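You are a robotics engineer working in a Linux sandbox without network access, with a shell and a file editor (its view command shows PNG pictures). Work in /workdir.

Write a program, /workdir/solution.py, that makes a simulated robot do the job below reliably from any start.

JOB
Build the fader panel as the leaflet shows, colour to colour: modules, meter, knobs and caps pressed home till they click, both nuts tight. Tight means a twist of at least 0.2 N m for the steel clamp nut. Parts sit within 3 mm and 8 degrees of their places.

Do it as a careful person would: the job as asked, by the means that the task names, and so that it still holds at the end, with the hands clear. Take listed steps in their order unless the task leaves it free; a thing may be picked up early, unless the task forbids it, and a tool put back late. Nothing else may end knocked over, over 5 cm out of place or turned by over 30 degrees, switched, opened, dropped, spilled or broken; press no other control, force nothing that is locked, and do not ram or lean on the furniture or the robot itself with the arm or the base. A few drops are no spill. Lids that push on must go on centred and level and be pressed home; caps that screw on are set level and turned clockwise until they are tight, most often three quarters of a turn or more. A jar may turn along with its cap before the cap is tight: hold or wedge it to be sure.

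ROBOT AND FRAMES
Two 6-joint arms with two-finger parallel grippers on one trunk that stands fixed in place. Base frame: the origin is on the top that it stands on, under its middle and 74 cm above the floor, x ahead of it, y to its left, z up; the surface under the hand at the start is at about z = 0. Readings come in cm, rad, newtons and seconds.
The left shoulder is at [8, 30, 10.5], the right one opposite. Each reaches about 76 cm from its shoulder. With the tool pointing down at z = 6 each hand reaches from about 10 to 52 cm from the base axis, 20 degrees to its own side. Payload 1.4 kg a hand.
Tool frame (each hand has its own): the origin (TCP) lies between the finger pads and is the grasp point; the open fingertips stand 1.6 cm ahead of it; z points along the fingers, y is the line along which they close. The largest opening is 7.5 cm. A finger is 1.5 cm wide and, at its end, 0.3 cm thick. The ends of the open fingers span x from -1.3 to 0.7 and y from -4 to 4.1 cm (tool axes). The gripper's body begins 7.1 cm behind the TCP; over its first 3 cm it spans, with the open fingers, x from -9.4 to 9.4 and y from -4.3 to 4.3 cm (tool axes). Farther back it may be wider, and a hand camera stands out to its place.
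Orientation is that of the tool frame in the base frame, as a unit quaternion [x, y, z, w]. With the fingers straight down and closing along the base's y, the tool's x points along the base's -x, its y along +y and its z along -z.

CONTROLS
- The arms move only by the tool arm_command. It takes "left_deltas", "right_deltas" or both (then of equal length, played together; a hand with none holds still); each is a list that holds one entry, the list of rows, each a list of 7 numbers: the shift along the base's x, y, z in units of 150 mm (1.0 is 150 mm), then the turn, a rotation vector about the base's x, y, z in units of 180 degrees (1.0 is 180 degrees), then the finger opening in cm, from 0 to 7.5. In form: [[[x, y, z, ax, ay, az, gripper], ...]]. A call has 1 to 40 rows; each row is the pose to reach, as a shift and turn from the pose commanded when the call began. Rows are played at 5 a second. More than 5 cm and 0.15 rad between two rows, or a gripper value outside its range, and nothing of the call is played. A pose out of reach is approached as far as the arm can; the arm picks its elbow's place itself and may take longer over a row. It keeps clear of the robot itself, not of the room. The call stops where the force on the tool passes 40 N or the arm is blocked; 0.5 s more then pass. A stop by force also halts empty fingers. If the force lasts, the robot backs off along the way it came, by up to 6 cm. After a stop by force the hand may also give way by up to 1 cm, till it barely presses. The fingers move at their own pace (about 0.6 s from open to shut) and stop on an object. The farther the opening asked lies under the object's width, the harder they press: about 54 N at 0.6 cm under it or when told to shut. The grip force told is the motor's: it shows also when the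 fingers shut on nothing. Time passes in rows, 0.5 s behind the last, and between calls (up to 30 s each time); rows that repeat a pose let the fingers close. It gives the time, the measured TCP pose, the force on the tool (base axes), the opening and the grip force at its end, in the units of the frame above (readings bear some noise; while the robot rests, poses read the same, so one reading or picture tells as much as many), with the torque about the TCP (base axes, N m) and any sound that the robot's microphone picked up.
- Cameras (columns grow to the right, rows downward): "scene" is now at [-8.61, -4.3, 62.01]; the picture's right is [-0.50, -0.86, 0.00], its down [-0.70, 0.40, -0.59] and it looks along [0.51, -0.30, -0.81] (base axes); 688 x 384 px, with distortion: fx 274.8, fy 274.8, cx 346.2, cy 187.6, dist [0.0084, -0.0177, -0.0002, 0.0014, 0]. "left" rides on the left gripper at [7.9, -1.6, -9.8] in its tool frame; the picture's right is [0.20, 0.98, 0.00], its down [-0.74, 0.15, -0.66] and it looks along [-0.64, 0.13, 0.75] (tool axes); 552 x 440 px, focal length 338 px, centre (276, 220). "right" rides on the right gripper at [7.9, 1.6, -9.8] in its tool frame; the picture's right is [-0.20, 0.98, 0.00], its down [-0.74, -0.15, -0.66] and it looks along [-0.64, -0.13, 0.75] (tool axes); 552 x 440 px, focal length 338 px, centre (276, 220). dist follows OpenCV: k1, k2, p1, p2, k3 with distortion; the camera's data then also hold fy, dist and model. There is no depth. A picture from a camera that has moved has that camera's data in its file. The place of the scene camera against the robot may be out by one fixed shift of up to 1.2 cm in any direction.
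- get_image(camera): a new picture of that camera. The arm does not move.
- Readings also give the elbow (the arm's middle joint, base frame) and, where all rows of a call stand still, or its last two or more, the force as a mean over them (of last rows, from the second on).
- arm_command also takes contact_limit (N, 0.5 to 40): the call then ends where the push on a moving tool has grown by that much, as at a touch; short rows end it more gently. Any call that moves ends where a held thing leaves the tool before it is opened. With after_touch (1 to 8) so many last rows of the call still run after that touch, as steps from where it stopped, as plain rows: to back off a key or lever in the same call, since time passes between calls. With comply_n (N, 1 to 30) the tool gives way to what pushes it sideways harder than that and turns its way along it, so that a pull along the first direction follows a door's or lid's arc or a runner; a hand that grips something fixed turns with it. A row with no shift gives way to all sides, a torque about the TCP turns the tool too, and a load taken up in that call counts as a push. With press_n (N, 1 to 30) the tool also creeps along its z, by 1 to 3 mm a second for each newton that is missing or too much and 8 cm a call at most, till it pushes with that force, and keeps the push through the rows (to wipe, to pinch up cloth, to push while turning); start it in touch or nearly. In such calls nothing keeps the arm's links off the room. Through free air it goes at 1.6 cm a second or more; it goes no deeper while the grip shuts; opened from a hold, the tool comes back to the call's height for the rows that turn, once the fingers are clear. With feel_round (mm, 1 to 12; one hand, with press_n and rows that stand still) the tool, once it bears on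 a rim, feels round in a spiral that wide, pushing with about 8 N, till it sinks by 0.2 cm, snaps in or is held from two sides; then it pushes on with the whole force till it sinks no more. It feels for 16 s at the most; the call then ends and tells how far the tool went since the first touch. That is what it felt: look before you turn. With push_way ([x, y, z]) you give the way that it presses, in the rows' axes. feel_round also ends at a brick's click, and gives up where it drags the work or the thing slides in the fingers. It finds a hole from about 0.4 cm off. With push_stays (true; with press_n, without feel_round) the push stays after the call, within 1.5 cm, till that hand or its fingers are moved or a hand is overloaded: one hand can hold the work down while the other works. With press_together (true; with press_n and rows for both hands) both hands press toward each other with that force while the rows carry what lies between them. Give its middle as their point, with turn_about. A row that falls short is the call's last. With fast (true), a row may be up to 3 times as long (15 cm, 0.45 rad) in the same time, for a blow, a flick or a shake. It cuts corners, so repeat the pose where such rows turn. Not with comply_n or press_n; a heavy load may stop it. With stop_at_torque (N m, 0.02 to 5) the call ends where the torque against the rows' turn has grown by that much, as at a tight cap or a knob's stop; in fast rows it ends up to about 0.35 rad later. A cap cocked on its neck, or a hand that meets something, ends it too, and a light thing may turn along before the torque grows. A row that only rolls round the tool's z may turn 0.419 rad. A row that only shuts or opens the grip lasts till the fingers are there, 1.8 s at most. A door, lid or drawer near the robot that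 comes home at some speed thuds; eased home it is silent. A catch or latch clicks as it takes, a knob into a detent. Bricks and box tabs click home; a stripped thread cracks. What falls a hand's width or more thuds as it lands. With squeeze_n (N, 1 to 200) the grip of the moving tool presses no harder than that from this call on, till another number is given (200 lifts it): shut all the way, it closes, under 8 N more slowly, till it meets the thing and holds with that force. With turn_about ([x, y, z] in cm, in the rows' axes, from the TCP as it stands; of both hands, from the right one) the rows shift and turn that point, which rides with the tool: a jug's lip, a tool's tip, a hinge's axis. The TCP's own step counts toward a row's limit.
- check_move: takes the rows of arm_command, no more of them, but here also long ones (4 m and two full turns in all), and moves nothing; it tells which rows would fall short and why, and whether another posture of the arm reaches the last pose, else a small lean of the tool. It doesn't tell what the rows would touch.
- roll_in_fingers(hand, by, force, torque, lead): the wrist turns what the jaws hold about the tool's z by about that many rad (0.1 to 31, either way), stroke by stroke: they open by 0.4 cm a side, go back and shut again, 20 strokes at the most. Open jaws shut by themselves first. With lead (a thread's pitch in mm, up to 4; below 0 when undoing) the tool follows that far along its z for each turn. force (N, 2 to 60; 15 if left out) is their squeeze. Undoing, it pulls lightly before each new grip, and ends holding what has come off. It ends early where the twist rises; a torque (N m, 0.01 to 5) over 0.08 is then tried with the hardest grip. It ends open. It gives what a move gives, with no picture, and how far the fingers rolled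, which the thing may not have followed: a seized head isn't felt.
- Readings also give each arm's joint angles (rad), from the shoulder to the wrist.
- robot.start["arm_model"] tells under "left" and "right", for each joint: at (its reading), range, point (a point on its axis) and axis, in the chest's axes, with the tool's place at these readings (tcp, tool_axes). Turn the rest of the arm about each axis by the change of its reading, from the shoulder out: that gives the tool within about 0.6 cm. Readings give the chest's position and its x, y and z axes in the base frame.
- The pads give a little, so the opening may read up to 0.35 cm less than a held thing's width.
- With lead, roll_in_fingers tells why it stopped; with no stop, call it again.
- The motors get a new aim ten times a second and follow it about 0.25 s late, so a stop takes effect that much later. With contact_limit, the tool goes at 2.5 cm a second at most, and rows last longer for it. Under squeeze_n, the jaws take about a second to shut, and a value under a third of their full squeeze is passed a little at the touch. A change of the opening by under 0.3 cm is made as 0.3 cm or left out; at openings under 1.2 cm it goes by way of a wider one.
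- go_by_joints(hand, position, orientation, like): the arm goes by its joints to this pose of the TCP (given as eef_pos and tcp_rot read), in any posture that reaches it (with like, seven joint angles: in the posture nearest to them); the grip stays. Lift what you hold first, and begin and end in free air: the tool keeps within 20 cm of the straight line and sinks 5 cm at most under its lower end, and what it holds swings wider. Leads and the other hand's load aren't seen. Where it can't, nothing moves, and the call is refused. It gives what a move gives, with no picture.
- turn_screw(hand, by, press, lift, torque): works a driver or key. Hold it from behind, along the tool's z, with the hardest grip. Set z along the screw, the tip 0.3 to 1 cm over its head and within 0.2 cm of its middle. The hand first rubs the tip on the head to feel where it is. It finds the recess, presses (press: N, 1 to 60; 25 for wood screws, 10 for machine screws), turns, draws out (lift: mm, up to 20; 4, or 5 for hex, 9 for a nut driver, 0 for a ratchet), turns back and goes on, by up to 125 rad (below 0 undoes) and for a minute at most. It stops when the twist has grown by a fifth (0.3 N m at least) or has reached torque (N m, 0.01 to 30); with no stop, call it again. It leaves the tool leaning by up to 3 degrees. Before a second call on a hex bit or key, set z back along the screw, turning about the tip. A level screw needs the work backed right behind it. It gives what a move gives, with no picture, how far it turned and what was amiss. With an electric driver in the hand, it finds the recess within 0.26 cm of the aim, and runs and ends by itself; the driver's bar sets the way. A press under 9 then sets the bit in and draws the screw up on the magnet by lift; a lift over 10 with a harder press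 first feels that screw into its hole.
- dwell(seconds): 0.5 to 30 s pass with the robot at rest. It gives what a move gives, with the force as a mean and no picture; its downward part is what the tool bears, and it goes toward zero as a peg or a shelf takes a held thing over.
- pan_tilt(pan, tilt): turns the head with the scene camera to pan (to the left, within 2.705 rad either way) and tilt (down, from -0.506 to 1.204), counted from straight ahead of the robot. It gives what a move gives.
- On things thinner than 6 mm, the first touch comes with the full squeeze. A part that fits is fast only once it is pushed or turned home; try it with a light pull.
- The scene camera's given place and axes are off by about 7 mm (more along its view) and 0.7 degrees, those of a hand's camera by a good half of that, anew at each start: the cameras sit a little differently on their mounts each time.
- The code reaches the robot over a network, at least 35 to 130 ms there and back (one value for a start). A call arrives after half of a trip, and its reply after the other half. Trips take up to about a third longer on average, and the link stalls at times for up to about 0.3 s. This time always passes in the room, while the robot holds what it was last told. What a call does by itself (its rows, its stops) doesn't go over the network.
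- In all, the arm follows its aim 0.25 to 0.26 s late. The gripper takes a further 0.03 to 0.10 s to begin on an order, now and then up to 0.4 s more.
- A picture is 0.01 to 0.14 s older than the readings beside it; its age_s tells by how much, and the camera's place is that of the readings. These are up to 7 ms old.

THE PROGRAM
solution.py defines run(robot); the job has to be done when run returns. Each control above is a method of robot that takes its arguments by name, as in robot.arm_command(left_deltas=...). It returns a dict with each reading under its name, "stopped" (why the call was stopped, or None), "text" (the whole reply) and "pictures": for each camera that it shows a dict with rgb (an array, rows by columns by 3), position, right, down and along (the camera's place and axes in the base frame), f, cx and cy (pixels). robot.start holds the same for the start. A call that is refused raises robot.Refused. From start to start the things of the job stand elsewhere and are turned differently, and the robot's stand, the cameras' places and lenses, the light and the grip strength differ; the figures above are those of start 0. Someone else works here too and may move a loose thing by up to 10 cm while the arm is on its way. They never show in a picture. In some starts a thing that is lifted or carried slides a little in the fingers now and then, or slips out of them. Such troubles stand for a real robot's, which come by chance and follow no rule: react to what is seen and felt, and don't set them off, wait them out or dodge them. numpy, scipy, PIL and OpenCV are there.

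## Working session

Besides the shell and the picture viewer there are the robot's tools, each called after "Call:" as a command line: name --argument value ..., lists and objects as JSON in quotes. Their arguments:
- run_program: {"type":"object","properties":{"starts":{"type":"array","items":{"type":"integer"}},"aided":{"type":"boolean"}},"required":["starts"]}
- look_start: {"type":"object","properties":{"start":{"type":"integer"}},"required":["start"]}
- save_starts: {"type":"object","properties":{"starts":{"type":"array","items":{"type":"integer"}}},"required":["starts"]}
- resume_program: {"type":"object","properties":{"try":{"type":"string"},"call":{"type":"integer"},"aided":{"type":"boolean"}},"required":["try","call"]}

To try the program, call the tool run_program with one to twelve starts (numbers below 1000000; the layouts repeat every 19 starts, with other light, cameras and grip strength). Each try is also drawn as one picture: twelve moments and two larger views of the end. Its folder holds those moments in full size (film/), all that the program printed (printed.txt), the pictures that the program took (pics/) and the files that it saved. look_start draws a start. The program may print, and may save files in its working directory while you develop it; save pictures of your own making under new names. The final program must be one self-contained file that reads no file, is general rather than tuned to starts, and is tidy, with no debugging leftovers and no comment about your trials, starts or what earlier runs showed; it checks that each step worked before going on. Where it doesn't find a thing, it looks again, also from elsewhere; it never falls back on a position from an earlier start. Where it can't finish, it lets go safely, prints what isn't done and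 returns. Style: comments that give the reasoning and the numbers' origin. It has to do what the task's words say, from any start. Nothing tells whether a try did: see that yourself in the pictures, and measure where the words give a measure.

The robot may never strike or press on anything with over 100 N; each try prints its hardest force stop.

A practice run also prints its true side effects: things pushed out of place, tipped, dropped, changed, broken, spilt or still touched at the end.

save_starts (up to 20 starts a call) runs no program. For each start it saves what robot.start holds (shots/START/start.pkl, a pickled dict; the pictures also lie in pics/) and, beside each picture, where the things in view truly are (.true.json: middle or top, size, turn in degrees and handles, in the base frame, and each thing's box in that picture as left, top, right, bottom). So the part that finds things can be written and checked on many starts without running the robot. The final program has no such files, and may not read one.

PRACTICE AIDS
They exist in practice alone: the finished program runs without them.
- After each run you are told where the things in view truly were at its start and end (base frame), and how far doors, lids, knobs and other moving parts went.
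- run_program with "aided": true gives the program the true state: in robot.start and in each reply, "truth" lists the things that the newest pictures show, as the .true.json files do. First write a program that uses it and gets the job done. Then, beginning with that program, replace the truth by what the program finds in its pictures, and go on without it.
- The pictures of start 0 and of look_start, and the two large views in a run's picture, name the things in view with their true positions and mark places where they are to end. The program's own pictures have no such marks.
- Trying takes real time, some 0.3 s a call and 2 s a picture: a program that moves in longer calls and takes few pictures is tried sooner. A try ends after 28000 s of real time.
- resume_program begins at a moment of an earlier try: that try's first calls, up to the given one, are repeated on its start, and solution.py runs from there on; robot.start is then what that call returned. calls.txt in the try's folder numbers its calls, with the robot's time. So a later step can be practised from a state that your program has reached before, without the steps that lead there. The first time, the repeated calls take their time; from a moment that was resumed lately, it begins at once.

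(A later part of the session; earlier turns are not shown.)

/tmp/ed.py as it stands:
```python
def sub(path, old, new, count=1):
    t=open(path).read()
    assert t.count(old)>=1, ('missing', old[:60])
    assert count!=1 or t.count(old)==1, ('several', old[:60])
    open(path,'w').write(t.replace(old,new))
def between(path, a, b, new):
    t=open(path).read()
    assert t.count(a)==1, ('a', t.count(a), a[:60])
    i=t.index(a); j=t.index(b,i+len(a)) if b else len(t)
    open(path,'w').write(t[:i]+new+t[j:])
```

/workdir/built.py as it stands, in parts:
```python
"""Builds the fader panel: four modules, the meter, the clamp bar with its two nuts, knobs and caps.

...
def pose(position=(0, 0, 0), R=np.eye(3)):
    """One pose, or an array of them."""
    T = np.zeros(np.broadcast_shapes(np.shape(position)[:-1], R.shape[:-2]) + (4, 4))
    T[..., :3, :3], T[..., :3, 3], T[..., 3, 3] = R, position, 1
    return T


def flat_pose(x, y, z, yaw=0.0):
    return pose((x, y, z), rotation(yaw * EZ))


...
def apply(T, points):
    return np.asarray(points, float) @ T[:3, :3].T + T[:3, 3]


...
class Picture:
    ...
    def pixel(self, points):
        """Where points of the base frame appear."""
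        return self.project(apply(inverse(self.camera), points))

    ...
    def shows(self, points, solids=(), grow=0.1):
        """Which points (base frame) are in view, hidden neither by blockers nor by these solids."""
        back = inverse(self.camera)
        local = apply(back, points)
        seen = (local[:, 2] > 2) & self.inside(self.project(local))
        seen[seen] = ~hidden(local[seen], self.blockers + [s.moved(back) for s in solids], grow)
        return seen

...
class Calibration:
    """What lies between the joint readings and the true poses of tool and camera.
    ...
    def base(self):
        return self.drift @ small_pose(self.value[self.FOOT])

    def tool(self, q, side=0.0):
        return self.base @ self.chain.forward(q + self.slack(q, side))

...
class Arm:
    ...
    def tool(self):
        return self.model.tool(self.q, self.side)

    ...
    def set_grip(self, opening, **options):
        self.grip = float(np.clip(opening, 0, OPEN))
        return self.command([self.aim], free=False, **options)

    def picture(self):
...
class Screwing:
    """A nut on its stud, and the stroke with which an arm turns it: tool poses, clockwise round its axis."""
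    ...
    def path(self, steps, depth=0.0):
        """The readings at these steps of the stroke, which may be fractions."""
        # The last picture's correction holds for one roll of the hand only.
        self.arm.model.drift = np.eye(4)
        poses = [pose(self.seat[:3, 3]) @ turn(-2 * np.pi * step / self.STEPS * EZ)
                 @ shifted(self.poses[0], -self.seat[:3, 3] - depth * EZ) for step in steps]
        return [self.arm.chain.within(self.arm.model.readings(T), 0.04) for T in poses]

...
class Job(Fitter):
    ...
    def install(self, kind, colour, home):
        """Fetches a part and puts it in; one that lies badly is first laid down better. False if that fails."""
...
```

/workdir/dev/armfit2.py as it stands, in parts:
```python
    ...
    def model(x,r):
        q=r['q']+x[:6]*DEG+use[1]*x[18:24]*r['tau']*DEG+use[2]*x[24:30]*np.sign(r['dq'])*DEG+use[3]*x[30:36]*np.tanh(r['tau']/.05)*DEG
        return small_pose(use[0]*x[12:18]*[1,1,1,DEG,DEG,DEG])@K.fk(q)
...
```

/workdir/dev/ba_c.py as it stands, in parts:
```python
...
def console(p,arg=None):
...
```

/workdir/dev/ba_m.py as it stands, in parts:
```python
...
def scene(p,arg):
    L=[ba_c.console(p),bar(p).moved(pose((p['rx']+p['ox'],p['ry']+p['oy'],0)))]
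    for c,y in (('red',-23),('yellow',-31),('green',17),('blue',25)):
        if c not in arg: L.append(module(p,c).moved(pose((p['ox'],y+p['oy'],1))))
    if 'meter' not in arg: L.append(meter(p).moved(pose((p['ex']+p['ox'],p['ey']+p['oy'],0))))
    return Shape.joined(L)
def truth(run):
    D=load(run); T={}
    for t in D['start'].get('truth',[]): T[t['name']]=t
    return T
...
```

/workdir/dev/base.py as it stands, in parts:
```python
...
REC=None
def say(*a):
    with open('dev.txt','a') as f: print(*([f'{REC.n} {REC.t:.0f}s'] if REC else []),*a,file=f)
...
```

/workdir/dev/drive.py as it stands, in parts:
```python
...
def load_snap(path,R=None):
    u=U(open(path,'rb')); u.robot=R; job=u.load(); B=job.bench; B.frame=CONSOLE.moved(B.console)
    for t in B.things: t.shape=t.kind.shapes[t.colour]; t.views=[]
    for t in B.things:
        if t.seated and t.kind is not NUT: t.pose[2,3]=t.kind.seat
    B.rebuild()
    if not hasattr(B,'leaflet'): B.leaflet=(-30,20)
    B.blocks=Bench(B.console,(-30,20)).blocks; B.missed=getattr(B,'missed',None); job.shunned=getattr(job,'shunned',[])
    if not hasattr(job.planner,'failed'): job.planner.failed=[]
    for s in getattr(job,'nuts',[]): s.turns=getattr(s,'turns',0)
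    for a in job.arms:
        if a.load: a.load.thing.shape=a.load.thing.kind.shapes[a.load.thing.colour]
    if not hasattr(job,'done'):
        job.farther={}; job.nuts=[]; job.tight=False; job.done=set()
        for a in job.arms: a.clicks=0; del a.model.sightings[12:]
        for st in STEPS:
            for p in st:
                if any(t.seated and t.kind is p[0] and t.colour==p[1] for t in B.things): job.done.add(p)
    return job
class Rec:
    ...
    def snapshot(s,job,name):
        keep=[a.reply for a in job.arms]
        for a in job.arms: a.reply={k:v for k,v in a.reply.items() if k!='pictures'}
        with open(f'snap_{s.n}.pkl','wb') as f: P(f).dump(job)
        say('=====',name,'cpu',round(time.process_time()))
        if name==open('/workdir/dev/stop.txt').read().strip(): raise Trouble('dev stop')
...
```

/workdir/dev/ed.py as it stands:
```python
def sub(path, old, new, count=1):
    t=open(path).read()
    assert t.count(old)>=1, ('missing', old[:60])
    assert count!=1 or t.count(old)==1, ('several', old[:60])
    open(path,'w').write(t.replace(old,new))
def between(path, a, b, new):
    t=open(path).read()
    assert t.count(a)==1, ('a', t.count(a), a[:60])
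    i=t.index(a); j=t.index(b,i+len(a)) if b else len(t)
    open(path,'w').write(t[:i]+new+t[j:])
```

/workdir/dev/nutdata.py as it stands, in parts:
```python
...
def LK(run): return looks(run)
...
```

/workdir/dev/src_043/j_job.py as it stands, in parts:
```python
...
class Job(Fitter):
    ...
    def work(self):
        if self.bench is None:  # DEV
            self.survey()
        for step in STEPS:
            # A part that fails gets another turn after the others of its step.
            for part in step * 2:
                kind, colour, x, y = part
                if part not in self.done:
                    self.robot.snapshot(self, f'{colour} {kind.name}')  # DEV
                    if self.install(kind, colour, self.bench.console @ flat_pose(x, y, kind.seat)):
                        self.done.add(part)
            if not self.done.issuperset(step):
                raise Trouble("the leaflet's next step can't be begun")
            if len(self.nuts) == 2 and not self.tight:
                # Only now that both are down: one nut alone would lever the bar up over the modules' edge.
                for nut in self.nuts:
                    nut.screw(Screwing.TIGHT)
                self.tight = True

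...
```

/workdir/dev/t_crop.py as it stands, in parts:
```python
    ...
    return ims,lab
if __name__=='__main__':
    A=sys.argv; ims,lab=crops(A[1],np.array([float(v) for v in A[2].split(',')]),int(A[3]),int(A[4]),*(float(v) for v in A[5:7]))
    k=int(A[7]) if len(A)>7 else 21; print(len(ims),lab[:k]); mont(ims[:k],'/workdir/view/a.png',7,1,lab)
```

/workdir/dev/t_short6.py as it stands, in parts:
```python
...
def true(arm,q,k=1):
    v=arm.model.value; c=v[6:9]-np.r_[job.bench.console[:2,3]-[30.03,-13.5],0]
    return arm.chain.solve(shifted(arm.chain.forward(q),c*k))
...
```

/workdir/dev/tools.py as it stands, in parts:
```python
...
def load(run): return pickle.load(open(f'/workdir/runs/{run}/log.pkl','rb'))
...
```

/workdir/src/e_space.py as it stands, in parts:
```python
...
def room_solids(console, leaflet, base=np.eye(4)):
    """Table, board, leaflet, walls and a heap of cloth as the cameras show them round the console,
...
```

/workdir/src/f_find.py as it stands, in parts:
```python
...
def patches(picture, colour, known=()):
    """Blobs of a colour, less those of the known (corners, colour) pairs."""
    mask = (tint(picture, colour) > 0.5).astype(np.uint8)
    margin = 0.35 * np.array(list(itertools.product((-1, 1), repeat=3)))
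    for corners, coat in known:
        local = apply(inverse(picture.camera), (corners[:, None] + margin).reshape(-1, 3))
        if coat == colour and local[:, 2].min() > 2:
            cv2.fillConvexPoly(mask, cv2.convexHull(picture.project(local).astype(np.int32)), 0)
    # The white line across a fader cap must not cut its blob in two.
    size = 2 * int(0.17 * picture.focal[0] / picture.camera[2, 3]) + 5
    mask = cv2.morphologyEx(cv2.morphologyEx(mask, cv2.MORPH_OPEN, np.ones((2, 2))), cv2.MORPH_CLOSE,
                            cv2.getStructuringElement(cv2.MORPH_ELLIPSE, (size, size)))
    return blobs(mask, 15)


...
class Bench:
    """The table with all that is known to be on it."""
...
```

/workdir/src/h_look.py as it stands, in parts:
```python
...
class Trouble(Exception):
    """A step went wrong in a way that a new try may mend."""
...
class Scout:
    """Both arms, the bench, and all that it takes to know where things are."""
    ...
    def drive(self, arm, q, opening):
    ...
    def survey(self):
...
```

```bash
cd /workdir && cat dev/sum.py; cat dev/base.py; sed -n 195,235p src/b_vision.py
```

```text
"""sum.py RUNPREFIX : one-paragraph summary of each try"""
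import sys,glob,re
for d in sorted(glob.glob(f'/workdir/runs/{sys.argv[1]}*'),key=lambda d:int(d.split('start')[1])):
    try: L=open(d+'/dev.txt').read().split('\n')
    except OSError: continue
    n=lambda w: sum(w in l for l in L)
    print(d.split('/')[-1],'|',L[-2][:90],'| dips',n('## dip'),'confirm',n(' confirm'),'lay',n('lay down'),'aims',n('  aim'),'thud',n('thud'),'stops',n('stopped in row'),'short',n('out of reach'),'sweeps',n(' sweep'))
    if len(sys.argv)<3:
        part=''
        for l in L:
            if '=====' in l: part=l.split('=====')[1].split('cpu')[0]
            if 'TROUBLE' in l or 'STOPPED' in l or 'Error' in l: print('     ',l[:130],'<',part)
import numpy as np, time, os, pickle
from scipy.spatial.transform import Rotation as Rot
DOWN = Rot.from_quat([0,1,0,0])
def ori(yaw, pitch=0, roll=0):
    return Rot.from_euler('z',yaw,degrees=True)*Rot.from_euler('y',-pitch,degrees=True)*Rot.from_euler('x',roll,degrees=True)*DOWN
class Bot:
    def __init__(s, robot):
        s.r=robot; st=robot.start; s.last=st
        s.cmd={h:(np.array(st[h+'_eef_pos']),Rot.from_quat(st[h+'_tcp_rot'])) for h in ('left','right')}
        s.g={h:7.5 for h in s.cmd}
        s.log=[]
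    def move(s,h,p,R=None,g=None,hold=2,step=3,**kw):
        p0,R0=s.cmd[h]
        if R is None: R=R0
        if g is not None: s.g[h]=g
        d=np.array(p,float)-p0; rv=(R*R0.inv()).as_rotvec()
        n=int(max(1,np.ceil(np.linalg.norm(d)/step),np.ceil(np.linalg.norm(rv)/0.13)))
        rows=[[float(v) for v in [*(d*k/n/15),*(rv*k/n/np.pi),s.g[h]]] for k in range(1,n+1)]
        rows+=[rows[-1]]*hold
        r=s.r.arm_command(**{h+'_deltas':[rows]},**kw); s.last=r
        s.cmd[h]=(np.array(p,float),R)
        e=np.array(r[h+'_eef_pos'])-p; er=np.degrees((Rot.from_quat(r[h+'_tcp_rot'])*R.inv()).as_rotvec())
        extra=[l for l in r['text'].split('\n') if not l.startswith(('left','right','chest','head','time'))]
        say(h,np.round(p,2),'err',e.round(2),er.round(1),'F',r[h+'_wrist_force'],'op',r[h+'_opening'],r['stopped'] or '',extra or '')
        return r
    def pic(s,c,tag=''):
        r=s.r.get_image(camera=c)
        s.log.append(dict(cam=c,tag=tag,pic=r['pictures'][c],read={k:v for k,v in s.last.items() if k not in('pictures',)},keys=list(r.keys()),truth=r.get('truth')))
        return r
    def save(s):
        pickle.dump(dict(log=s.log,start={k:v for k,v in s.r.start.items()}),open('log.pkl','wb'))
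REC=None
def say(*a):
    with open('dev.txt','a') as f: print(*([f'{REC.n} {REC.t:.0f}s'] if REC else []),*a,file=f)
def goto(b,K,h,p,R,**kw):
    """joint-space path, played as rows"""
    p0,R0=b.cmd[h]; q0,_=K.ik(p0,R0,np.array(b.last[h+'_joint angles'])[[0,1,3,4,5,6]].clip(K.rng[:,0]+.04,K.rng[:,1]-.04)); q1,e=K.ik(np.array(p,float),R)
    if e>.05: say('unreachable',p,e); return False
    n=int(np.clip(np.abs(q1-q0).sum()/0.1,2,36)); rows=[]
    for k in range(1,n+1):
        T=K.fk(q0+(q1-q0)*k/n); rows.append([float(v) for v in [*((T[:3,3]-p0)/15),*((Rot.from_matrix(T[:3,:3])*R0.inv()).as_rotvec()/np.pi),b.g[h]]])
    b.last=b.r.arm_command(**{h+'_deltas':[rows+[rows[-1]]*2]},fast=True); b.cmd[h]=(np.array(p,float),R)
    say(h,np.round(p,1),np.round(np.array(b.last[h+'_eef_pos'])-p,2),b.last['stopped'],[l for l in b.last['text'].split('\n') if not l.startswith(('left','right','chest','head','time'))]); return True
        xy = points[..., :2] / np.maximum(points[..., 2:], 0.5)
        if self.dist is not None:
            k1, k2, p1, p2, k3 = self.dist
            x, y = xy[..., 0], xy[..., 1]
            r2 = np.minimum(x * x + y * y, 3.0)
            bulge = 1 + r2 * (k1 + r2 * (k2 + r2 * k3))
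            xy = np.stack([x * bulge + 2 * p1 * x * y + p2 * (r2 + 2 * x * x),
                           y * bulge + p1 * (r2 + 2 * y * y) + 2 * p2 * x * y], axis=-1)
        return xy * self.focal + self.centre

    def pixel(self, points):
        """Where points of the base frame appear."""
        return self.project(apply(inverse(self.camera), points))

    def on_level(self, pixel, z):
        """The points at height z (base frame) that pixels show."""
        xy = (np.asarray(pixel, float) - self.centre) / self.focal
        if self.dist is not None:
            xy = cv2.undistortPoints(xy.reshape(-1, 1, 2), np.eye(3), self.dist).reshape(xy.shape)
        ray = xy @ self.camera[:3, :2].T + self.camera[:3, 2]
        return self.camera[:3, 3] + ray * (np.asarray(z)[..., None] - self.camera[2, 3]) / np.minimum(ray[..., 2:], -1e-3)

    def inside(self, uv, border=3):
        return ((uv >= border) & (uv <= (self.width - 1 - border, self.height - 1 - border))).all(-1)

    def shows(self, points, solids=(), grow=0.1):
        """Which points (base frame) are in view, hidden neither by blockers nor by these solids."""
        back = inverse(self.camera)
        local = apply(back, points)
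        seen = (local[:, 2] > 2) & self.inside(self.project(local))
        seen[seen] = ~hidden(local[seen], self.blockers + [s.moved(back) for s in solids], grow)
        return seen

    def sample(self, uv, image=None):
        """Colours, or the values of another image, at an array (n, m, 2) of places."""
        image = self.soft if image is None else image
        return cv2.remap(image, uv.astype(np.float32), None, cv2.INTER_LINEAR,
                         borderMode=cv2.BORDER_REPLICATE)


class Edges:
```

```bash
cd /workdir/dev && cat > stress.py <<'EOF'
"""Practice only: every part is let fall once on its way, to exercise the recovery."""
from drive import *
import drive
rng=np.random.default_rng(int(os.getcwd().split('start')[1])+1000*int(os.getcwd().split('/')[-1][:3]))
NAMES={'module':'channel module','meter':'needle meter','clamp bar':'module clamp bar','nut':'steel clamp nut','knob':'gain knob','fader cap':'fader cap','keycap':'square keycap'}
STATE=dict(armed=False,lost=False)
CHANCE=dict(module=0.5,meter=0.8,nut=1,knob=1,keycap=1); CHANCE['clamp bar']=0.8; CHANCE['fader cap']=1
def truth_of(kind,colour):
    name=((colour+' ') if colour else '')+NAMES[kind.name]
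    return [(np.round(t.get('centre',t.get('top')),1).tolist(),{k:v for k,v in t.items() if k in('turn','yaw','tilt','size')}) for n,t in base.REC.truth.items() if n.startswith(name)]
_cruise=Arm.cruise
def cruise(self,legs):
    if not(self.load and STATE['armed'] and sum(map(len,legs))): return _cruise(self,legs)
    STATE['armed']=False
    follow,rows,width=self.follow,self.rows,self.load.width
    def cut(path,**o):
        k=int(rng.integers(2,max(3,len(path)-3))); count=[0]
        def opened(aims):
            r=rows(aims)
            for row in r[self.hand+'_deltas'][0]:
                if count[0]>=k: row[6]=min(7.5,width+0.9)
                count[0]+=1
            return r
        self.rows=opened
        follow(path[:k+3],free=False); del self.rows
    self.follow=cut; _cruise(self,legs); del self.follow
    say('DROP',self.load.thing,self.tool[:3,3])
    self.set_grip(0)
    if self.opening>width-0.6: say('  still held')
Arm.cruise=cruise
_find=Scout.find
def find(self,kind,colour,home):
    if STATE['lost']: raise Trouble('given up')
    try: thing=_find(self,kind,colour,home)
    except Trouble:
        STATE['lost']=True; raise
    finally: say('  truth',truth_of(kind,colour))
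    return thing
Scout.find=find
Screwing.screw=lambda self,limit=None: None
def work(self):
    if self.bench is None: self.survey()
    for step in STEPS:
        for part in step:
            kind,colour,x,y=part
            if part in self.done or kind in CAPS and (MODULE,colour,0,BAY_Y[colour]) not in self.done or kind is NUT and STEPS[2][0] not in self.done: continue
            if kind is BAR and not self.done.issuperset(STEPS[0]): continue
            self.robot.snapshot(self,f'{colour} {kind.name}')
            STATE.update(armed=rng.random()<CHANCE[kind.name],lost=False)
            if self.install(kind,colour,self.bench.console@flat_pose(x,y,kind.seat)): self.done.add(part)
            else: say('FAILED',colour,kind.name,truth_of(kind,colour)); self.robot.snapshot(self,'after failure')
Job.work=work
EOF
python - <<'EOF'
from ed import *
sub('/workdir/dev/drive.py',"    B.blocks=Bench(B.console,(-30,20)).blocks; B.missed=getattr","    if not hasattr(B,'leaflet'): B.leaflet=(-30,20)\n    N=Bench(B.console,B.leaflet); B.blocks=N.blocks\n    if len(N.cells)!=len(B.cells): B.cells=N.cells; job.views={}\n    B.room=room_solids(B.console,B.leaflet,flat_pose(*(sum(a.model.value[Calibration.FOOT][:2] for a in job.arms)*0.4),0))\n    B.missed=getattr")
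EOF
cat > ../solution.py <<'EOF'
import os; os.environ['OPENBLAS_NUM_THREADS']='1'
import sys; sys.path[:0]=['/workdir/dev','/workdir/src']
import stress
from drive import run
EOF
cp ../solution.py stub_stress.py; python -c "
import json,glob
t=json.load(open(glob.glob('/workdir/shots/3/pics/*scene.true.json')[0])); t=t if isinstance(t,list) else t['things']; print(t[2])"
mkdir -p /tmp/runs/999_start3 && cd /tmp/runs/999_start3 && python -c "
import sys; sys.path.insert(0,'/workdir'); import solution; print('ok')"
cd /workdir; rm -rf dev/src_044; cp -r src dev/src_044
```

```text
{'name': 'red gain knob', 'centre': [14.7, -44.4, 0.9], 'size': [1.6, 1.6, 1.7], 'yaw': -25.0, 'tilt': 0, 'foot_top_z': [0.0, 1.7], 'box': [484, 172, 493, 182]}
ok
```

Call:
run_program --starts '[1,3,5,6,10,11]' --aided true

```text
start 1: the program ran to its end; ended at 3335 s after 1740 calls; force stops 0; side effects: none; picture: runs/044_start1/film.png
truly, at the start (base frame, cm): module clamp bar middle [46.5, -13.5, 2.3], turned -90.0 degrees; red channel module middle [29.5, -36.5, 3.1], turned -90.0 degrees; red gain knob middle [14.6, -52.6, 0.9], turned -47.0 degrees; red fader cap middle [4.3, 7.9, 0.7], turned 131.0 degrees; red square keycap middle [32.3, 17.3, 1.6], turned -120.0 degrees; yellow channel module middle [29.5, -44.5, 3.1], turned -90.0 degrees; yellow gain knob middle [36.3, 24.6, 0.9], turned -164.0 degrees; yellow fader cap middle [49.9, -54.3, 1.7], turned -27.0 degrees; yellow square keycap middle [45.6, -52.8, 1.6], turned 146.0 degrees; blue channel module middle [29.5, 11.5, 3.1], turned -90.0 degrees; blue gain knob middle [16.4, -24.7, 0.9], turned 40.0 degrees; blue fader cap middle [49.1, -39.3, 1.7], turned 171.0 degrees; blue square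 keycap middle [41.0, 14.3, 1.6], turned -149.0 degrees; green channel module middle [29.5, 3.5, 3.1], turned -90.0 degrees; green gain knob middle [44.1, 8.7, 1.9], turned 101.0 degrees; green fader cap middle [42.3, -42.1, 1.7], turned -12.0 degrees
truly, at the end (base frame, cm): module clamp bar middle [38.6, -14.4, 5.2], turned 45.0 degrees; red channel module middle [30.0, -7.2, 4.1], turned -90.0 degrees; red gain knob middle [35.3, -7.2, 5.8], turned 1.0 degrees; red fader cap middle [14.0, 7.5, 1.2], turned 142.0 degrees; red square keycap middle [23.3, -7.2, 5.5], turned 179.0 degrees; yellow channel module middle [30.0, -11.4, 4.1], turned -90.0 degrees; yellow gain knob middle [35.3, -11.4, 5.8], turned 9.0 degrees; yellow fader cap middle [27.4, -11.4, 5.6], turned 91.0 degrees; yellow square keycap middle [23.3, -11.4, 5.5], turned 180.0 degrees; blue channel module middle [30.0, -15.6, 4.1], turned -90.0 degrees; blue gain knob middle [10.4, -24.2, 0.8], turned 89.0 degrees; blue fader cap middle [29.2, -14.6, 5.4], turned 85.0 degrees; blue square keycap middle [23.3, -15.6, 5.5], turned -2.0 degrees; green channel module middle [30.0, -19.8, 4.1], turned -90.0 degrees; green gain knob middle [51.4, -15.9, 0.9], turned 32.0 degrees; green fader cap middle [27.4, -19.8, 5.6], turned -90.0 degrees
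UNDONE ['clamp bar', 'nut', 'nut', 'blue knob', 'green knob', 'red fader cap', 'blue fader cap', 'tightening the nuts']

start 3: the program ran to its end; ended at 2635 s after 1610 calls; force stops 0; side effects: none; picture: runs/044_start3/film.png
truly, at the start (base frame, cm): module clamp bar middle [46.5, -23.5, 2.3], turned -90.0 degrees; red channel module middle [29.5, -46.5, 3.1], turned -90.0 degrees; red gain knob middle [14.7, -44.4, 0.9], turned -25.0 degrees; red fader cap middle [5.9, 8.0, 0.7], turned 61.0 degrees; red square keycap middle [48.5, -0.2, 1.6], turned -8.0 degrees; yellow channel module middle [29.5, -54.5, 3.1], turned -90.0 degrees; yellow gain knob middle [34.2, 13.2, 1.9], turned -13.0 degrees; yellow fader cap middle [48.2, -46.2, 1.7], turned -7.0 degrees; blue channel module middle [29.5, 1.5, 3.1], turned -90.0 degrees; blue gain knob middle [13.9, -56.5, 0.9], turned 151.0 degrees; blue fader cap middle [29.5, -64.8, 1.7], turned -81.0 degrees; blue square keycap middle [44.5, -1.1, 1.6], turned 35.0 degrees; green channel module middle [29.5, -6.5, 3.1], turned -90.0 degrees; green gain knob middle [48.8, 13.0, 1.9], turned 8.0 degrees; green fader cap middle [39.8, -62.6, 1.7], turned -126.0 degrees; green square keycap middle [7.8, -8.6, 0.6], turned 148.0 degrees
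truly, at the end (base frame, cm): module clamp bar middle [38.3, -23.5, 5.2], turned 90.0 degrees; red channel module middle [30.0, -17.2, 4.1], turned -90.0 degrees; red gain knob middle [35.3, -17.2, 5.8], turned 164.0 degrees; red fader cap middle [27.4, -17.2, 5.6], turned -91.0 degrees; red square keycap middle [23.3, -17.2, 5.5], turned -1.0 degrees; yellow channel module middle [30.0, -21.4, 4.1], turned -90.0 degrees; yellow gain knob middle [35.3, -21.4, 5.8], turned -109.0 degrees; yellow fader cap middle [30.8, -22.1, 6.9], turned 76.0 degrees; yellow square keycap middle [56.7, -71.0, 0.6], turned 172.0 degrees; blue channel module middle [30.0, -25.6, 4.1], turned -90.0 degrees; blue gain knob middle [35.3, -25.6, 5.8], turned -164.0 degrees; blue fader cap middle [27.4, -25.6, 5.6], turned -90.0 degrees; blue square keycap middle [23.3, -25.6, 5.5], turned -180.0 degrees; green channel module middle [30.0, -29.8, 4.1], turned -90.0 degrees; green gain knob middle [35.3, -29.8, 5.8], turned -174.0 degrees; green fader cap middle [27.4, -29.8, 5.6], turned 90.0 degrees
UNDONE ['yellow fader cap', 'yellow keycap', 'green keycap', 'tightening the nuts']

start 5: the simulator could not run this start; take another

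start 6: the program ran to its end; ended at 2678 s after 1574 calls; force stops 1, the hardest at 40 N; side effects: none; picture: runs/044_start6/film.png
truly, at the start (base frame, cm): module clamp bar middle [46.5, -13.5, 2.3], turned -90.0 degrees; red channel module middle [29.5, -36.5, 3.1], turned -90.0 degrees; red fader cap middle [11.4, 4.1, 0.7], turned -107.0 degrees; red square keycap middle [43.5, 3.5, 1.6], turned -90.0 degrees; yellow channel module middle [29.5, -44.5, 3.1], turned -90.0 degrees; yellow gain knob middle [49.2, 22.3, 1.9], turned -147.0 degrees; yellow fader cap middle [42.5, -39.1, 1.7], turned -45.0 degrees; blue channel module middle [29.5, 11.5, 3.1], turned -90.0 degrees; blue gain knob middle [16.8, -50.7, 0.8], turned 92.0 degrees; blue square keycap middle [30.7, 27.5, 0.6], turned 167.0 degrees; green channel module middle [29.5, 3.5, 3.1], turned -90.0 degrees; green gain knob middle [36.9, 24.5, 0.9], turned 93.0 degrees; green fader cap middle [46.1, -52.5, 1.7], turned 33.0 degrees; green square keycap middle [11.4, 16.3, 0.6], turned 30.0 degrees; needle meter middle [45.7, -30.5, 2.8], turned -90.0 degrees; steel clamp nut middle [37.5, 33.8, 0.7], turned 110.0 degrees
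truly, at the end (base frame, cm): module clamp bar middle [38.3, -13.6, 5.2], turned 90.0 degrees; red channel module middle [30.0, -7.2, 4.1], turned -90.0 degrees; red gain knob middle [35.3, -7.2, 5.8], turned -90.0 degrees; red fader cap middle [27.4, -7.2, 5.6], turned -90.0 degrees; red square keycap middle [23.3, -7.2, 5.5], turned -91.0 degrees; yellow channel module middle [30.0, -11.4, 4.1], turned -90.0 degrees; yellow gain knob middle [35.3, -11.4, 5.8], turned -77.0 degrees; yellow fader cap middle [27.4, -11.4, 5.6], turned -90.0 degrees; yellow square keycap middle [23.3, -11.4, 5.5], turned -2.0 degrees; blue channel module middle [30.0, -15.6, 4.1], turned -90.0 degrees; blue gain knob middle [35.3, -15.6, 5.8], turned -86.0 degrees; blue fader cap middle [29.3, -15.8, 5.4], turned 0.0 degrees; blue square keycap middle [23.3, -15.6, 5.5], turned -90.0 degrees; green channel module middle [30.0, -19.8, 4.1], turned -90.0 degrees; green gain knob middle [35.3, -19.8, 5.8], turned -16.0 degrees; green fader cap middle [26.5, -23.3, 5.1], turned 90.0 degrees
UNDONE ['blue fader cap', 'green fader cap', 'tightening the nuts']

start 10: the program ran to its end; ended at 2047 s after 1347 calls; force stops 0; side effects: none; picture: runs/044_start10/film.png
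truly, at the start (base frame, cm): module clamp bar middle [41.5, -8.5, 2.3], turned -90.0 degrees; red channel module middle [24.5, -31.5, 3.1], turned -90.0 degrees; red gain knob middle [12.2, -47.8, 0.8], turned -89.0 degrees; red fader cap middle [-0.5, 15.4, 0.7], turned 64.0 degrees; red square keycap middle [31.4, 21.0, 1.6], turned -71.0 degrees; yellow channel module middle [24.5, -39.5, 3.1], turned -90.0 degrees; yellow gain knob middle [35.5, 34.1, 0.9], turned 21.0 degrees; yellow fader cap middle [36.3, -34.4, 1.7], turned 139.0 degrees; yellow square keycap middle [47.0, -49.2, 1.0], turned -113.0 degrees; blue channel module middle [24.5, 16.5, 3.1], turned -90.0 degrees; blue gain knob middle [11.7, -17.7, 0.9], turned 96.0 degrees; blue fader cap middle [44.2, -33.3, 1.7], turned 80.0 degrees; blue square keycap middle [29.8, 35.0, 0.6], turned 61.0 degrees; green channel module middle [24.5, 8.5, 3.1], turned -90.0 degrees; green gain knob middle [41.1, 14.5, 1.9], turned 158.0 degrees; green fader cap middle [39.8, -48.2, 1.7], turned 57.0 degrees
truly, at the end (base frame, cm): module clamp bar middle [41.5, -8.5, 2.3], turned -90.0 degrees; red channel module middle [25.0, -2.2, 4.1], turned -90.0 degrees; red gain knob middle [30.3, -2.2, 5.8], turned -35.0 degrees; red fader cap middle [22.4, -2.2, 5.6], turned -91.0 degrees; red square keycap middle [18.3, -2.2, 5.5], turned -89.0 degrees; yellow channel module middle [28.7, -10.6, 5.5], turned 88.0 degrees; yellow gain knob middle [35.5, 34.1, 0.9], turned 21.0 degrees; yellow fader cap middle [36.3, -34.4, 1.7], turned 139.0 degrees; yellow square keycap middle [47.0, -49.2, 1.0], turned -113.0 degrees; blue channel module middle [34.2, -43.2, 3.1], turned -50.0 degrees; blue gain knob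 middle [11.7, -17.7, 0.9], turned 96.0 degrees; blue fader cap middle [44.2, -33.3, 1.7], turned 80.0 degrees; blue square keycap middle [29.8, 35.0, 0.6], turned 61.0 degrees; green channel module middle [25.0, -14.8, 4.1], turned -90.0 degrees; green gain knob middle [30.3, -14.8, 5.8], turned 78.0 degrees; green fader cap middle [22.4, -14.8, 5.6], turned 90.0 degrees
UNDONE ['yellow module', 'blue module', 'clamp bar', 'nut', 'nut', 'yellow knob', 'blue knob', 'yellow fader cap', 'blue fader cap', 'yellow keycap', 'blue keycap', 'tightening the nuts']

start 11: the simulator could not run this start; take another
```

```bash
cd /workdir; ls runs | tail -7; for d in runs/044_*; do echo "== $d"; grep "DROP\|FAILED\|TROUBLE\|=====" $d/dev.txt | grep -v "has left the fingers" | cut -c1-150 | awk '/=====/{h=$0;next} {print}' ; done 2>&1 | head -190
```

```text
043_start54
044_start1
044_start10
044_start11
044_start3
044_start5
044_start6
== runs/044_start1
142 225s DROP yellow module [ 30.34 -43.66  12.74]
188 277s DROP blue module [34.22 -7.06 15.88]
251 350s DROP green module [30.86  3.75 14.75]
297 407s DROP meter [ 27.96 -25.92  14.07]
355 490s DROP clamp bar [ 37.13 -13.06  12.11]
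382 557s TROUBLE no sure way to take the clamp bar
394 580s TROUBLE no view of that place
394 580s TROUBLE no view of that place
394 580s TROUBLE no view of that place
394 580s FAILED None clamp bar [([38.5, -14.3, 5.4], {'size': [21.6, 2.0, 0.9], 'yaw': 42.0, 'tilt': 17})]
406 601s DROP red knob [ 38.14 -25.49  11.97]
464 682s DROP yellow knob [37.79 -3.26 12.5 ]
533 798s DROP blue knob [ 24.55 -18.13  12.93]
571 881s TROUBLE the fingers didn't get the blue knob as planned
595 928s TROUBLE the fingers didn't get the blue knob as planned
617 972s TROUBLE the fingers didn't get the blue knob as planned
633 999s TROUBLE the fingers didn't get the blue knob as planned
633 999s FAILED blue knob [([10.4, -24.2, 0.8], {'size': [1.6, 1.6, 1.7], 'yaw': 89.0, 'tilt': 90})]
648 1028s DROP green knob [ 35.41 -18.74  11.01]
807 1336s TROUBLE the green knob is nowhere to be seen
807 1336s TROUBLE given up
807 1336s TROUBLE given up
807 1336s TROUBLE given up
807 1336s FAILED green knob [([51.4, -15.9, 0.9], {'size': [1.6, 1.6, 1.7], 'yaw': 32.0, 'tilt': 180})]
819 1356s DROP red fader cap [13.54  0.19 14.24]
842 1397s TROUBLE the red fader cap has shifted in the fingers
867 1448s TROUBLE the fingers didn't get the red fader cap as planned
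882 1486s TROUBLE the fingers didn't get the red fader cap as planned
905 1551s TROUBLE the fingers didn't get the red fader cap as planned
905 1551s FAILED red fader cap [([14.0, 7.5, 1.2], {'size': [1.4, 2.4, 1.3], 'yaw': 142.0, 'tilt': 90})]
922 1580s DROP yellow fader cap [ 27.24 -11.28  11.22]
956 1686s TROUBLE no sure way to take the yellow fader cap
1006 1842s TROUBLE no sure way to take the yellow fader cap
1082 2086s TROUBLE no sure way to take the yellow fader cap
1237 2410s DROP blue fader cap [ 26.57 -14.66  10.65]
1441 2866s TROUBLE the blue fader cap is nowhere to be seen
1441 2866s TROUBLE given up
1441 2866s TROUBLE given up
1441 2866s TROUBLE given up
1441 2866s FAILED blue fader cap [([29.2, -14.6, 5.4], {'size': [1.4, 2.4, 1.3], 'yaw': 85.0, 'tilt': 180})]
1451 2883s DROP green fader cap [ 26.66 -18.71  11.68]
1568 3101s DROP red keycap [28.32  8.96 12.05]
1614 3162s DROP yellow keycap [ 44.79 -46.61   9.57]
1660 3222s DROP blue keycap [39.99 14.15  9.35]
1702 3285s DROP green keycap [15.75 -5.97 11.74]
== runs/044_start10
162 255s DROP yellow module [27.58 -8.67 16.73]
325 644s TROUBLE the yellow module is nowhere to be seen
325 644s TROUBLE given up
325 644s TROUBLE given up
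325 644s TROUBLE given up
325 644s FAILED yellow module [([29.5, -10.4, 5.6], {'size': [4.1, 17.2, 4.2], 'yaw': 100.0, 'tilt': 160})]
337 662s DROP blue module [27.58  8.9  14.84]
515 832s TROUBLE the blue module sits too badly in the fingers
515 832s TROUBLE in freeing no free way for the left arm
591 914s TROUBLE the blue module sits too badly in the fingers
658 996s TROUBLE the blue module has shifted in the fingers
760 1096s TROUBLE the blue module isn't seen in the fingers
772 1118s FAILED blue module [([34.2, -43.2, 3.1], {'size': [4.1, 17.2, 4.2], 'yaw': -50.0, 'tilt': 0})]
901 1241s DROP meter [ 36.25 -23.58  14.67]
956 1337s DROP red knob [ 18.56 -48.15   9.76]
1009 1414s DROP green knob [39.9 13.7 12.8]
1083 1555s DROP red fader cap [ 8.85  8.84 12.43]
1092 1584s TROUBLE the left arm doesn't get there
1142 1704s TROUBLE the fingers didn't get the red fader cap as planned
1215 1841s DROP green fader cap [ 40.23 -47.49   9.61]
1261 1910s DROP red keycap [17.48 -2.4  10.04]
1312 1995s DROP green keycap [22.39 16.38 14.23]
== runs/044_start11
158 266s DROP yellow module [35.37 -5.35 15.67]
280 408s DROP meter [ 45.86 -12.51  13.73]
450 763s TROUBLE the meter is nowhere to be seen
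450 763s TROUBLE given up
450 763s TROUBLE given up
450 763s TROUBLE given up
450 763s FAILED None meter [([47.9, -5.8, 3.8], {'size': [5.2, 7.2, 3.5], 'yaw': 93.0, 'tilt': 149})]
461 778s DROP clamp bar [45.51  5.72 11.05]
512 854s DROP nut [37.76 15.33 12.18]
601 1029s DROP nut [39.15 19.68 11.83]
645 1129s TROUBLE the nut is upside down
737 1313s DROP red knob [39.86 -6.88 16.52]
790 1387s DROP yellow knob [39.11 12.59 11.44]
840 1508s TROUBLE the fingers didn't get the yellow knob as planned
1058 2036s FAILED yellow knob [([39.2, 24.1, 1.8], {'size': [1.6, 1.6, 1.7], 'yaw': -160.0, 'tilt': 90})]
1072 2059s DROP blue knob [ 16.47 -15.62  10.5 ]
1118 2121s TROUBLE the fingers didn't get the green knob as planned
1140 2178s DROP green knob [13.06  2.66 12.17]
1248 2399s TROUBLE the red fader cap isn't seen in the fingers
1249 2405s DROP red fader cap [27.67 34.9  17.57]
1316 2502s DROP yellow fader cap [28.66  6.2  10.31]
1448 2740s DROP blue fader cap [37.34 -7.89 11.88]
1500 2816s DROP green fader cap [27.26 -0.59 10.52]
1578 3030s TROUBLE no sure way to take the green fader cap
1694 3339s TROUBLE no sure way to take the green fader cap
1807 3662s TROUBLE no sure way to take the green fader cap
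== runs/044_start3
141 212s DROP yellow module [ 33.67 -26.96  16.34]
197 292s DROP blue module [32.82 -3.3  13.07]
289 391s DROP meter [ 27.09 -37.32  12.62]
341 448s DROP clamp bar [ 44.51 -23.91  10.64]
410 559s DROP nut [ 48.27 -54.41   9.78]
487 680s DROP nut [ 40.13 -36.83  12.49]
533 739s DROP red knob [ 34.19 -22.33  11.72]
592 826s DROP yellow knob [ 34.56 -21.84  11.04]
638 898s DROP blue knob [ 29.07 -44.8   11.8 ]
693 970s DROP green knob [44.19  7.02  9.37]
767 1097s DROP red fader cap [16.92  7.2  15.24]
817 1172s DROP yellow fader cap [ 26.66 -21.8   10.91]
1009 1570s TROUBLE the yellow fader cap is nowhere to be seen
1009 1570s TROUBLE given up
1009 1570s TROUBLE given up
1009 1570s TROUBLE given up
1009 1570s FAILED yellow fader cap [([30.8, -22.1, 6.9], {'size': [1.4, 2.4, 1.3], 'yaw': 76.0, 'tilt': 0})]
1021 1589s DROP blue fader cap [ 34.14 -43.16  11.76]
1071 1658s DROP green fader cap [ 36.76 -55.58  11.31]
1122 1732s TROUBLE the fingers didn't get the red keycap as planned
1137 1771s DROP red keycap [39.53 -3.44  9.41]
1249 1992s DROP yellow keycap [ 51.07 -63.06  11.09]
1262 2015s TROUBLE no sure way to take the yellow keycap
1307 2118s TROUBLE no sure way to take the yellow keycap
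1347 2210s TROUBLE no sure way to take the yellow keycap
1395 2307s TROUBLE no sure way to take the yellow keycap
1395 2307s FAILED yellow keycap [([56.7, -71.0, 0.6], {'size': [1.9, 1.9, 1.1], 'yaw': 172.0, 'tilt': 180})]
1406 2327s DROP blue keycap [ 34.58 -18.9   15.92]
1516 2477s DROP green keycap [ 22.41 -24.8   13.08]
1545 2529s TROUBLE the fingers didn't get the green keycap as planned
1566 2559s TROUBLE the fingers didn't get the green keycap as planned
1586 2591s TROUBLE the fingers didn't get the green keycap as planned
1607 2624s TROUBLE the fingers didn't get the green keycap as planned
1607 2624s FAILED green keycap [([7.1, -15.8, 0.6], {'size': [1.9, 1.9, 1.1], 'yaw': 0.0, 'tilt': 0})]
== runs/044_start5
150 243s DROP yellow module [32.05 -3.04 13.48]
305 422s DROP clamp bar [38.43 -4.23 12.27]
367 514s DROP nut [37.7   5.92 14.45]
424 624s DROP nut [37.75  8.98 11.58]
497 767s DROP red knob [33.88 -1.5  12.23]
525 820s TROUBLE the fingers didn't get the red knob as planned
571 884s DROP yellow knob [34.46 -1.9  11.21]
604 1050s TROUBLE no sure way to take the yellow knob
761 1486s TROUBLE no sure way to take the yellow knob
886 1754s DROP blue knob [ 12.1  -18.16   9.15]
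937 1821s DROP green knob [38.52 -3.43 11.23]
992 1902s DROP red fader cap [12.44  9.86  9.58]
1038 1964s DROP yellow fader cap [ 41.44 -10.68  11.09]
1096 2106s TROUBLE the fingers didn't get the yellow fader cap as planned
1186 2260s DROP blue fader cap [26.46 -6.19 10.76]
1444 2846s TROUBLE no sure way to take the blue fader cap
1633 3262s TROUBLE no sure way to take the blue fader cap
1974 4011s TROUBLE no sure way to take the blue fader cap
== runs/044_start6
278 346s DROP meter [ 39.82 -29.24  15.38]
379 476s DROP nut [ 49.05 -28.76  10.91]
539 791s DROP nut [ 38.88 -24.21  11.12]
613 914s DROP red knob [ 38.94 -40.52  10.99]
670 987s DROP yellow knob [ 35.35 -12.01  12.99]
799 1250s DROP blue knob [ 22.2  -51.7   12.38]
875 1370s DROP green knob [25.63  6.39 10.25]
920 1432s DROP red fader cap [22.75 -3.29 12.4 ]
974 1489s DROP yellow fader cap [ 43.26 -37.49  11.59]
1018 1544s DROP blue fader cap [ 27.72 -16.71  11.71]
1177 1877s TROUBLE the blue fader cap is nowhere to be seen
1177 1877s TROUBLE given up
1177 1877s TROUBLE given up
1177 1877s TROUBLE given up
1177 1877s FAILED blue fader cap [([29.3, -15.8, 5.4], {'size': [1.4, 2.4, 1.3], 'yaw': 0.0, 'tilt': 90})]
1193 1903s DROP green fader cap [ 27.97 -20.91  10.1 ]
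1222 2012s TROUBLE no sure way to take the green fader cap
1286 2219s TROUBLE the left arm was stopped: stopped in row 4 (left hand): the force on the tool passed its limit at 40 N (the readings are from after
1303 2267s TROUBLE the fingers didn't get the green fader cap as planned
1327 2370s TROUBLE no sure way to take the green fader cap
1327 2370s FAILED green fader cap [([26.5, -23.3, 5.1], {'size': [1.4, 2.4, 1.3], 'yaw': 90.0, 'tilt': 180})]
1340 2394s DROP red keycap [41.75  0.7  11.37]
1422 2478s DROP yellow keycap [ 39.59 -55.34   9.85]
1482 2553s DROP blue keycap [34.97  6.73 12.31]
1539 2626s DROP green keycap [13.65 13.97 10.33]
```

```bash
cd /workdir/dev && cat t_crop.py && cat > t_multi.py <<'EOF'
"""t_multi.py RUN:x,y,z:a:b[:half] ... : one row of the nearest views per case (true place is shifted into the program's frame)"""
from nutdata import *
import json,glob
TRUE={}
def shift_of(run,l):
    k=int(run.split('start')[1])%19
    t=json.load(open(glob.glob(f'/workdir/shots/{k}/pics/*scene.true.json')[0])); t=t if isinstance(t,list) else t['things']
    c=[x for x in t if 'bar' in x['name']][0]['centre']
    return l['console']@pose((16.5-c[0],-c[1],0))
if __name__=='__main__':
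    rows=[]
    for arg in sys.argv[1:]:
        run,xyz,a,b,*h=arg.split(':'); half=float(h[0]) if h else 4; L=LK(run); got=[]
        for n in sorted(L):
            if int(a)<=n<=int(b) and not L[n]['load']:
                mid=apply(shift_of(run,L[n]),np.array(eval(xyz),float)); d=np.linalg.norm(mid-L[n]['camera'][:3,3])
                if d<40:
                    p=picture(run,n,L[n])
                    if p.shows(mid[None])[0]: got.append((d,n,p,mid))
        tiles=[]
        for d,n,p,mid in sorted(sorted(got,key=lambda g:g[0])[:6],key=lambda g:g[1]):
            s=110/(half*p.focal[0]/d); c=p.pixel(mid)
            im=cv2.warpAffine(p.rgb.astype(np.uint8),np.array([[-s,0,110+s*c[0]],[0,-s,110+s*c[1]]]),(220,220),flags=cv2.INTER_CUBIC)
            cv2.putText(im,f'{run[9:]} {n} d{d:.0f}',(2,12),0,0.45,(255,255,0)); tiles.append(im)
        rows.append(np.hstack(tiles+[np.zeros((220,220,3),np.uint8)]*(6-len(tiles)))); print(run,len(got),got and got[0][3].round(2))
    cv2.imwrite('/workdir/view/a.png',np.vstack(rows)[...,::-1])
EOF
python t_multi.py 044_start1:29.2,-14.6,5.4:1237:1441 044_start3:30.8,-22.1,6.9:817:1009 044_start6:29.3,-15.8,5.4:1018:1177 044_start1:51.4,-15.9,0.9:648:807
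```

```text
"""t_crop.py RUN x,y,z from to [maxdist half(cm) count] : crops round a point"""
import sys; sys.path[:0]=['/workdir/dev','/workdir/src']
from v import *
def crops(run,pt,a,b,far=24,half=2.6,px=240):
    L=looks(run); ims=[]; lab=[]
    for n in sorted(L):
        if not a<=n<=b: continue
        l=L[n]; d=np.linalg.norm(pt-l['camera'][:3,3])
        if d>far: continue
        p=picture(run,n,l); u,v=p.pixel(pt); h=int(338/d*half)
        if not p.inside(np.array([u,v])) or not p.shows(pt[None])[0]: continue
        im=cv2.copyMakeBorder(p.rgb[...,::-1],h,h,h,h,0)[int(v):int(v)+2*h,int(u):int(u)+2*h]
        im=np.clip((im/max(120,np.percentile(im,99)))**.7*255,0,255).astype(np.uint8)
        ims.append(cv2.resize(cv2.rotate(im,cv2.ROTATE_180),(px,px),interpolation=cv2.INTER_CUBIC)); lab.append(f'{n} d{d:.0f}')
    return ims,lab
if __name__=='__main__':
    A=sys.argv; ims,lab=crops(A[1],np.array([float(v) for v in A[2].split(',')]),int(A[3]),int(A[4]),*(float(v) for v in A[5:7]))
    k=int(A[7]) if len(A)>7 else 21; print(len(ims),lab[:k]); mont(ims[:k],'/workdir/view/a.png',7,1,lab)
044_start1 14 [ 28.52 -13.6    5.4 ]
044_start3 16 [ 30.07 -22.54   6.9 ]
044_start6 11 [ 29.88 -16.84   5.4 ]
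044_start1 3 [ 50.71 -15.05   0.9 ]
```

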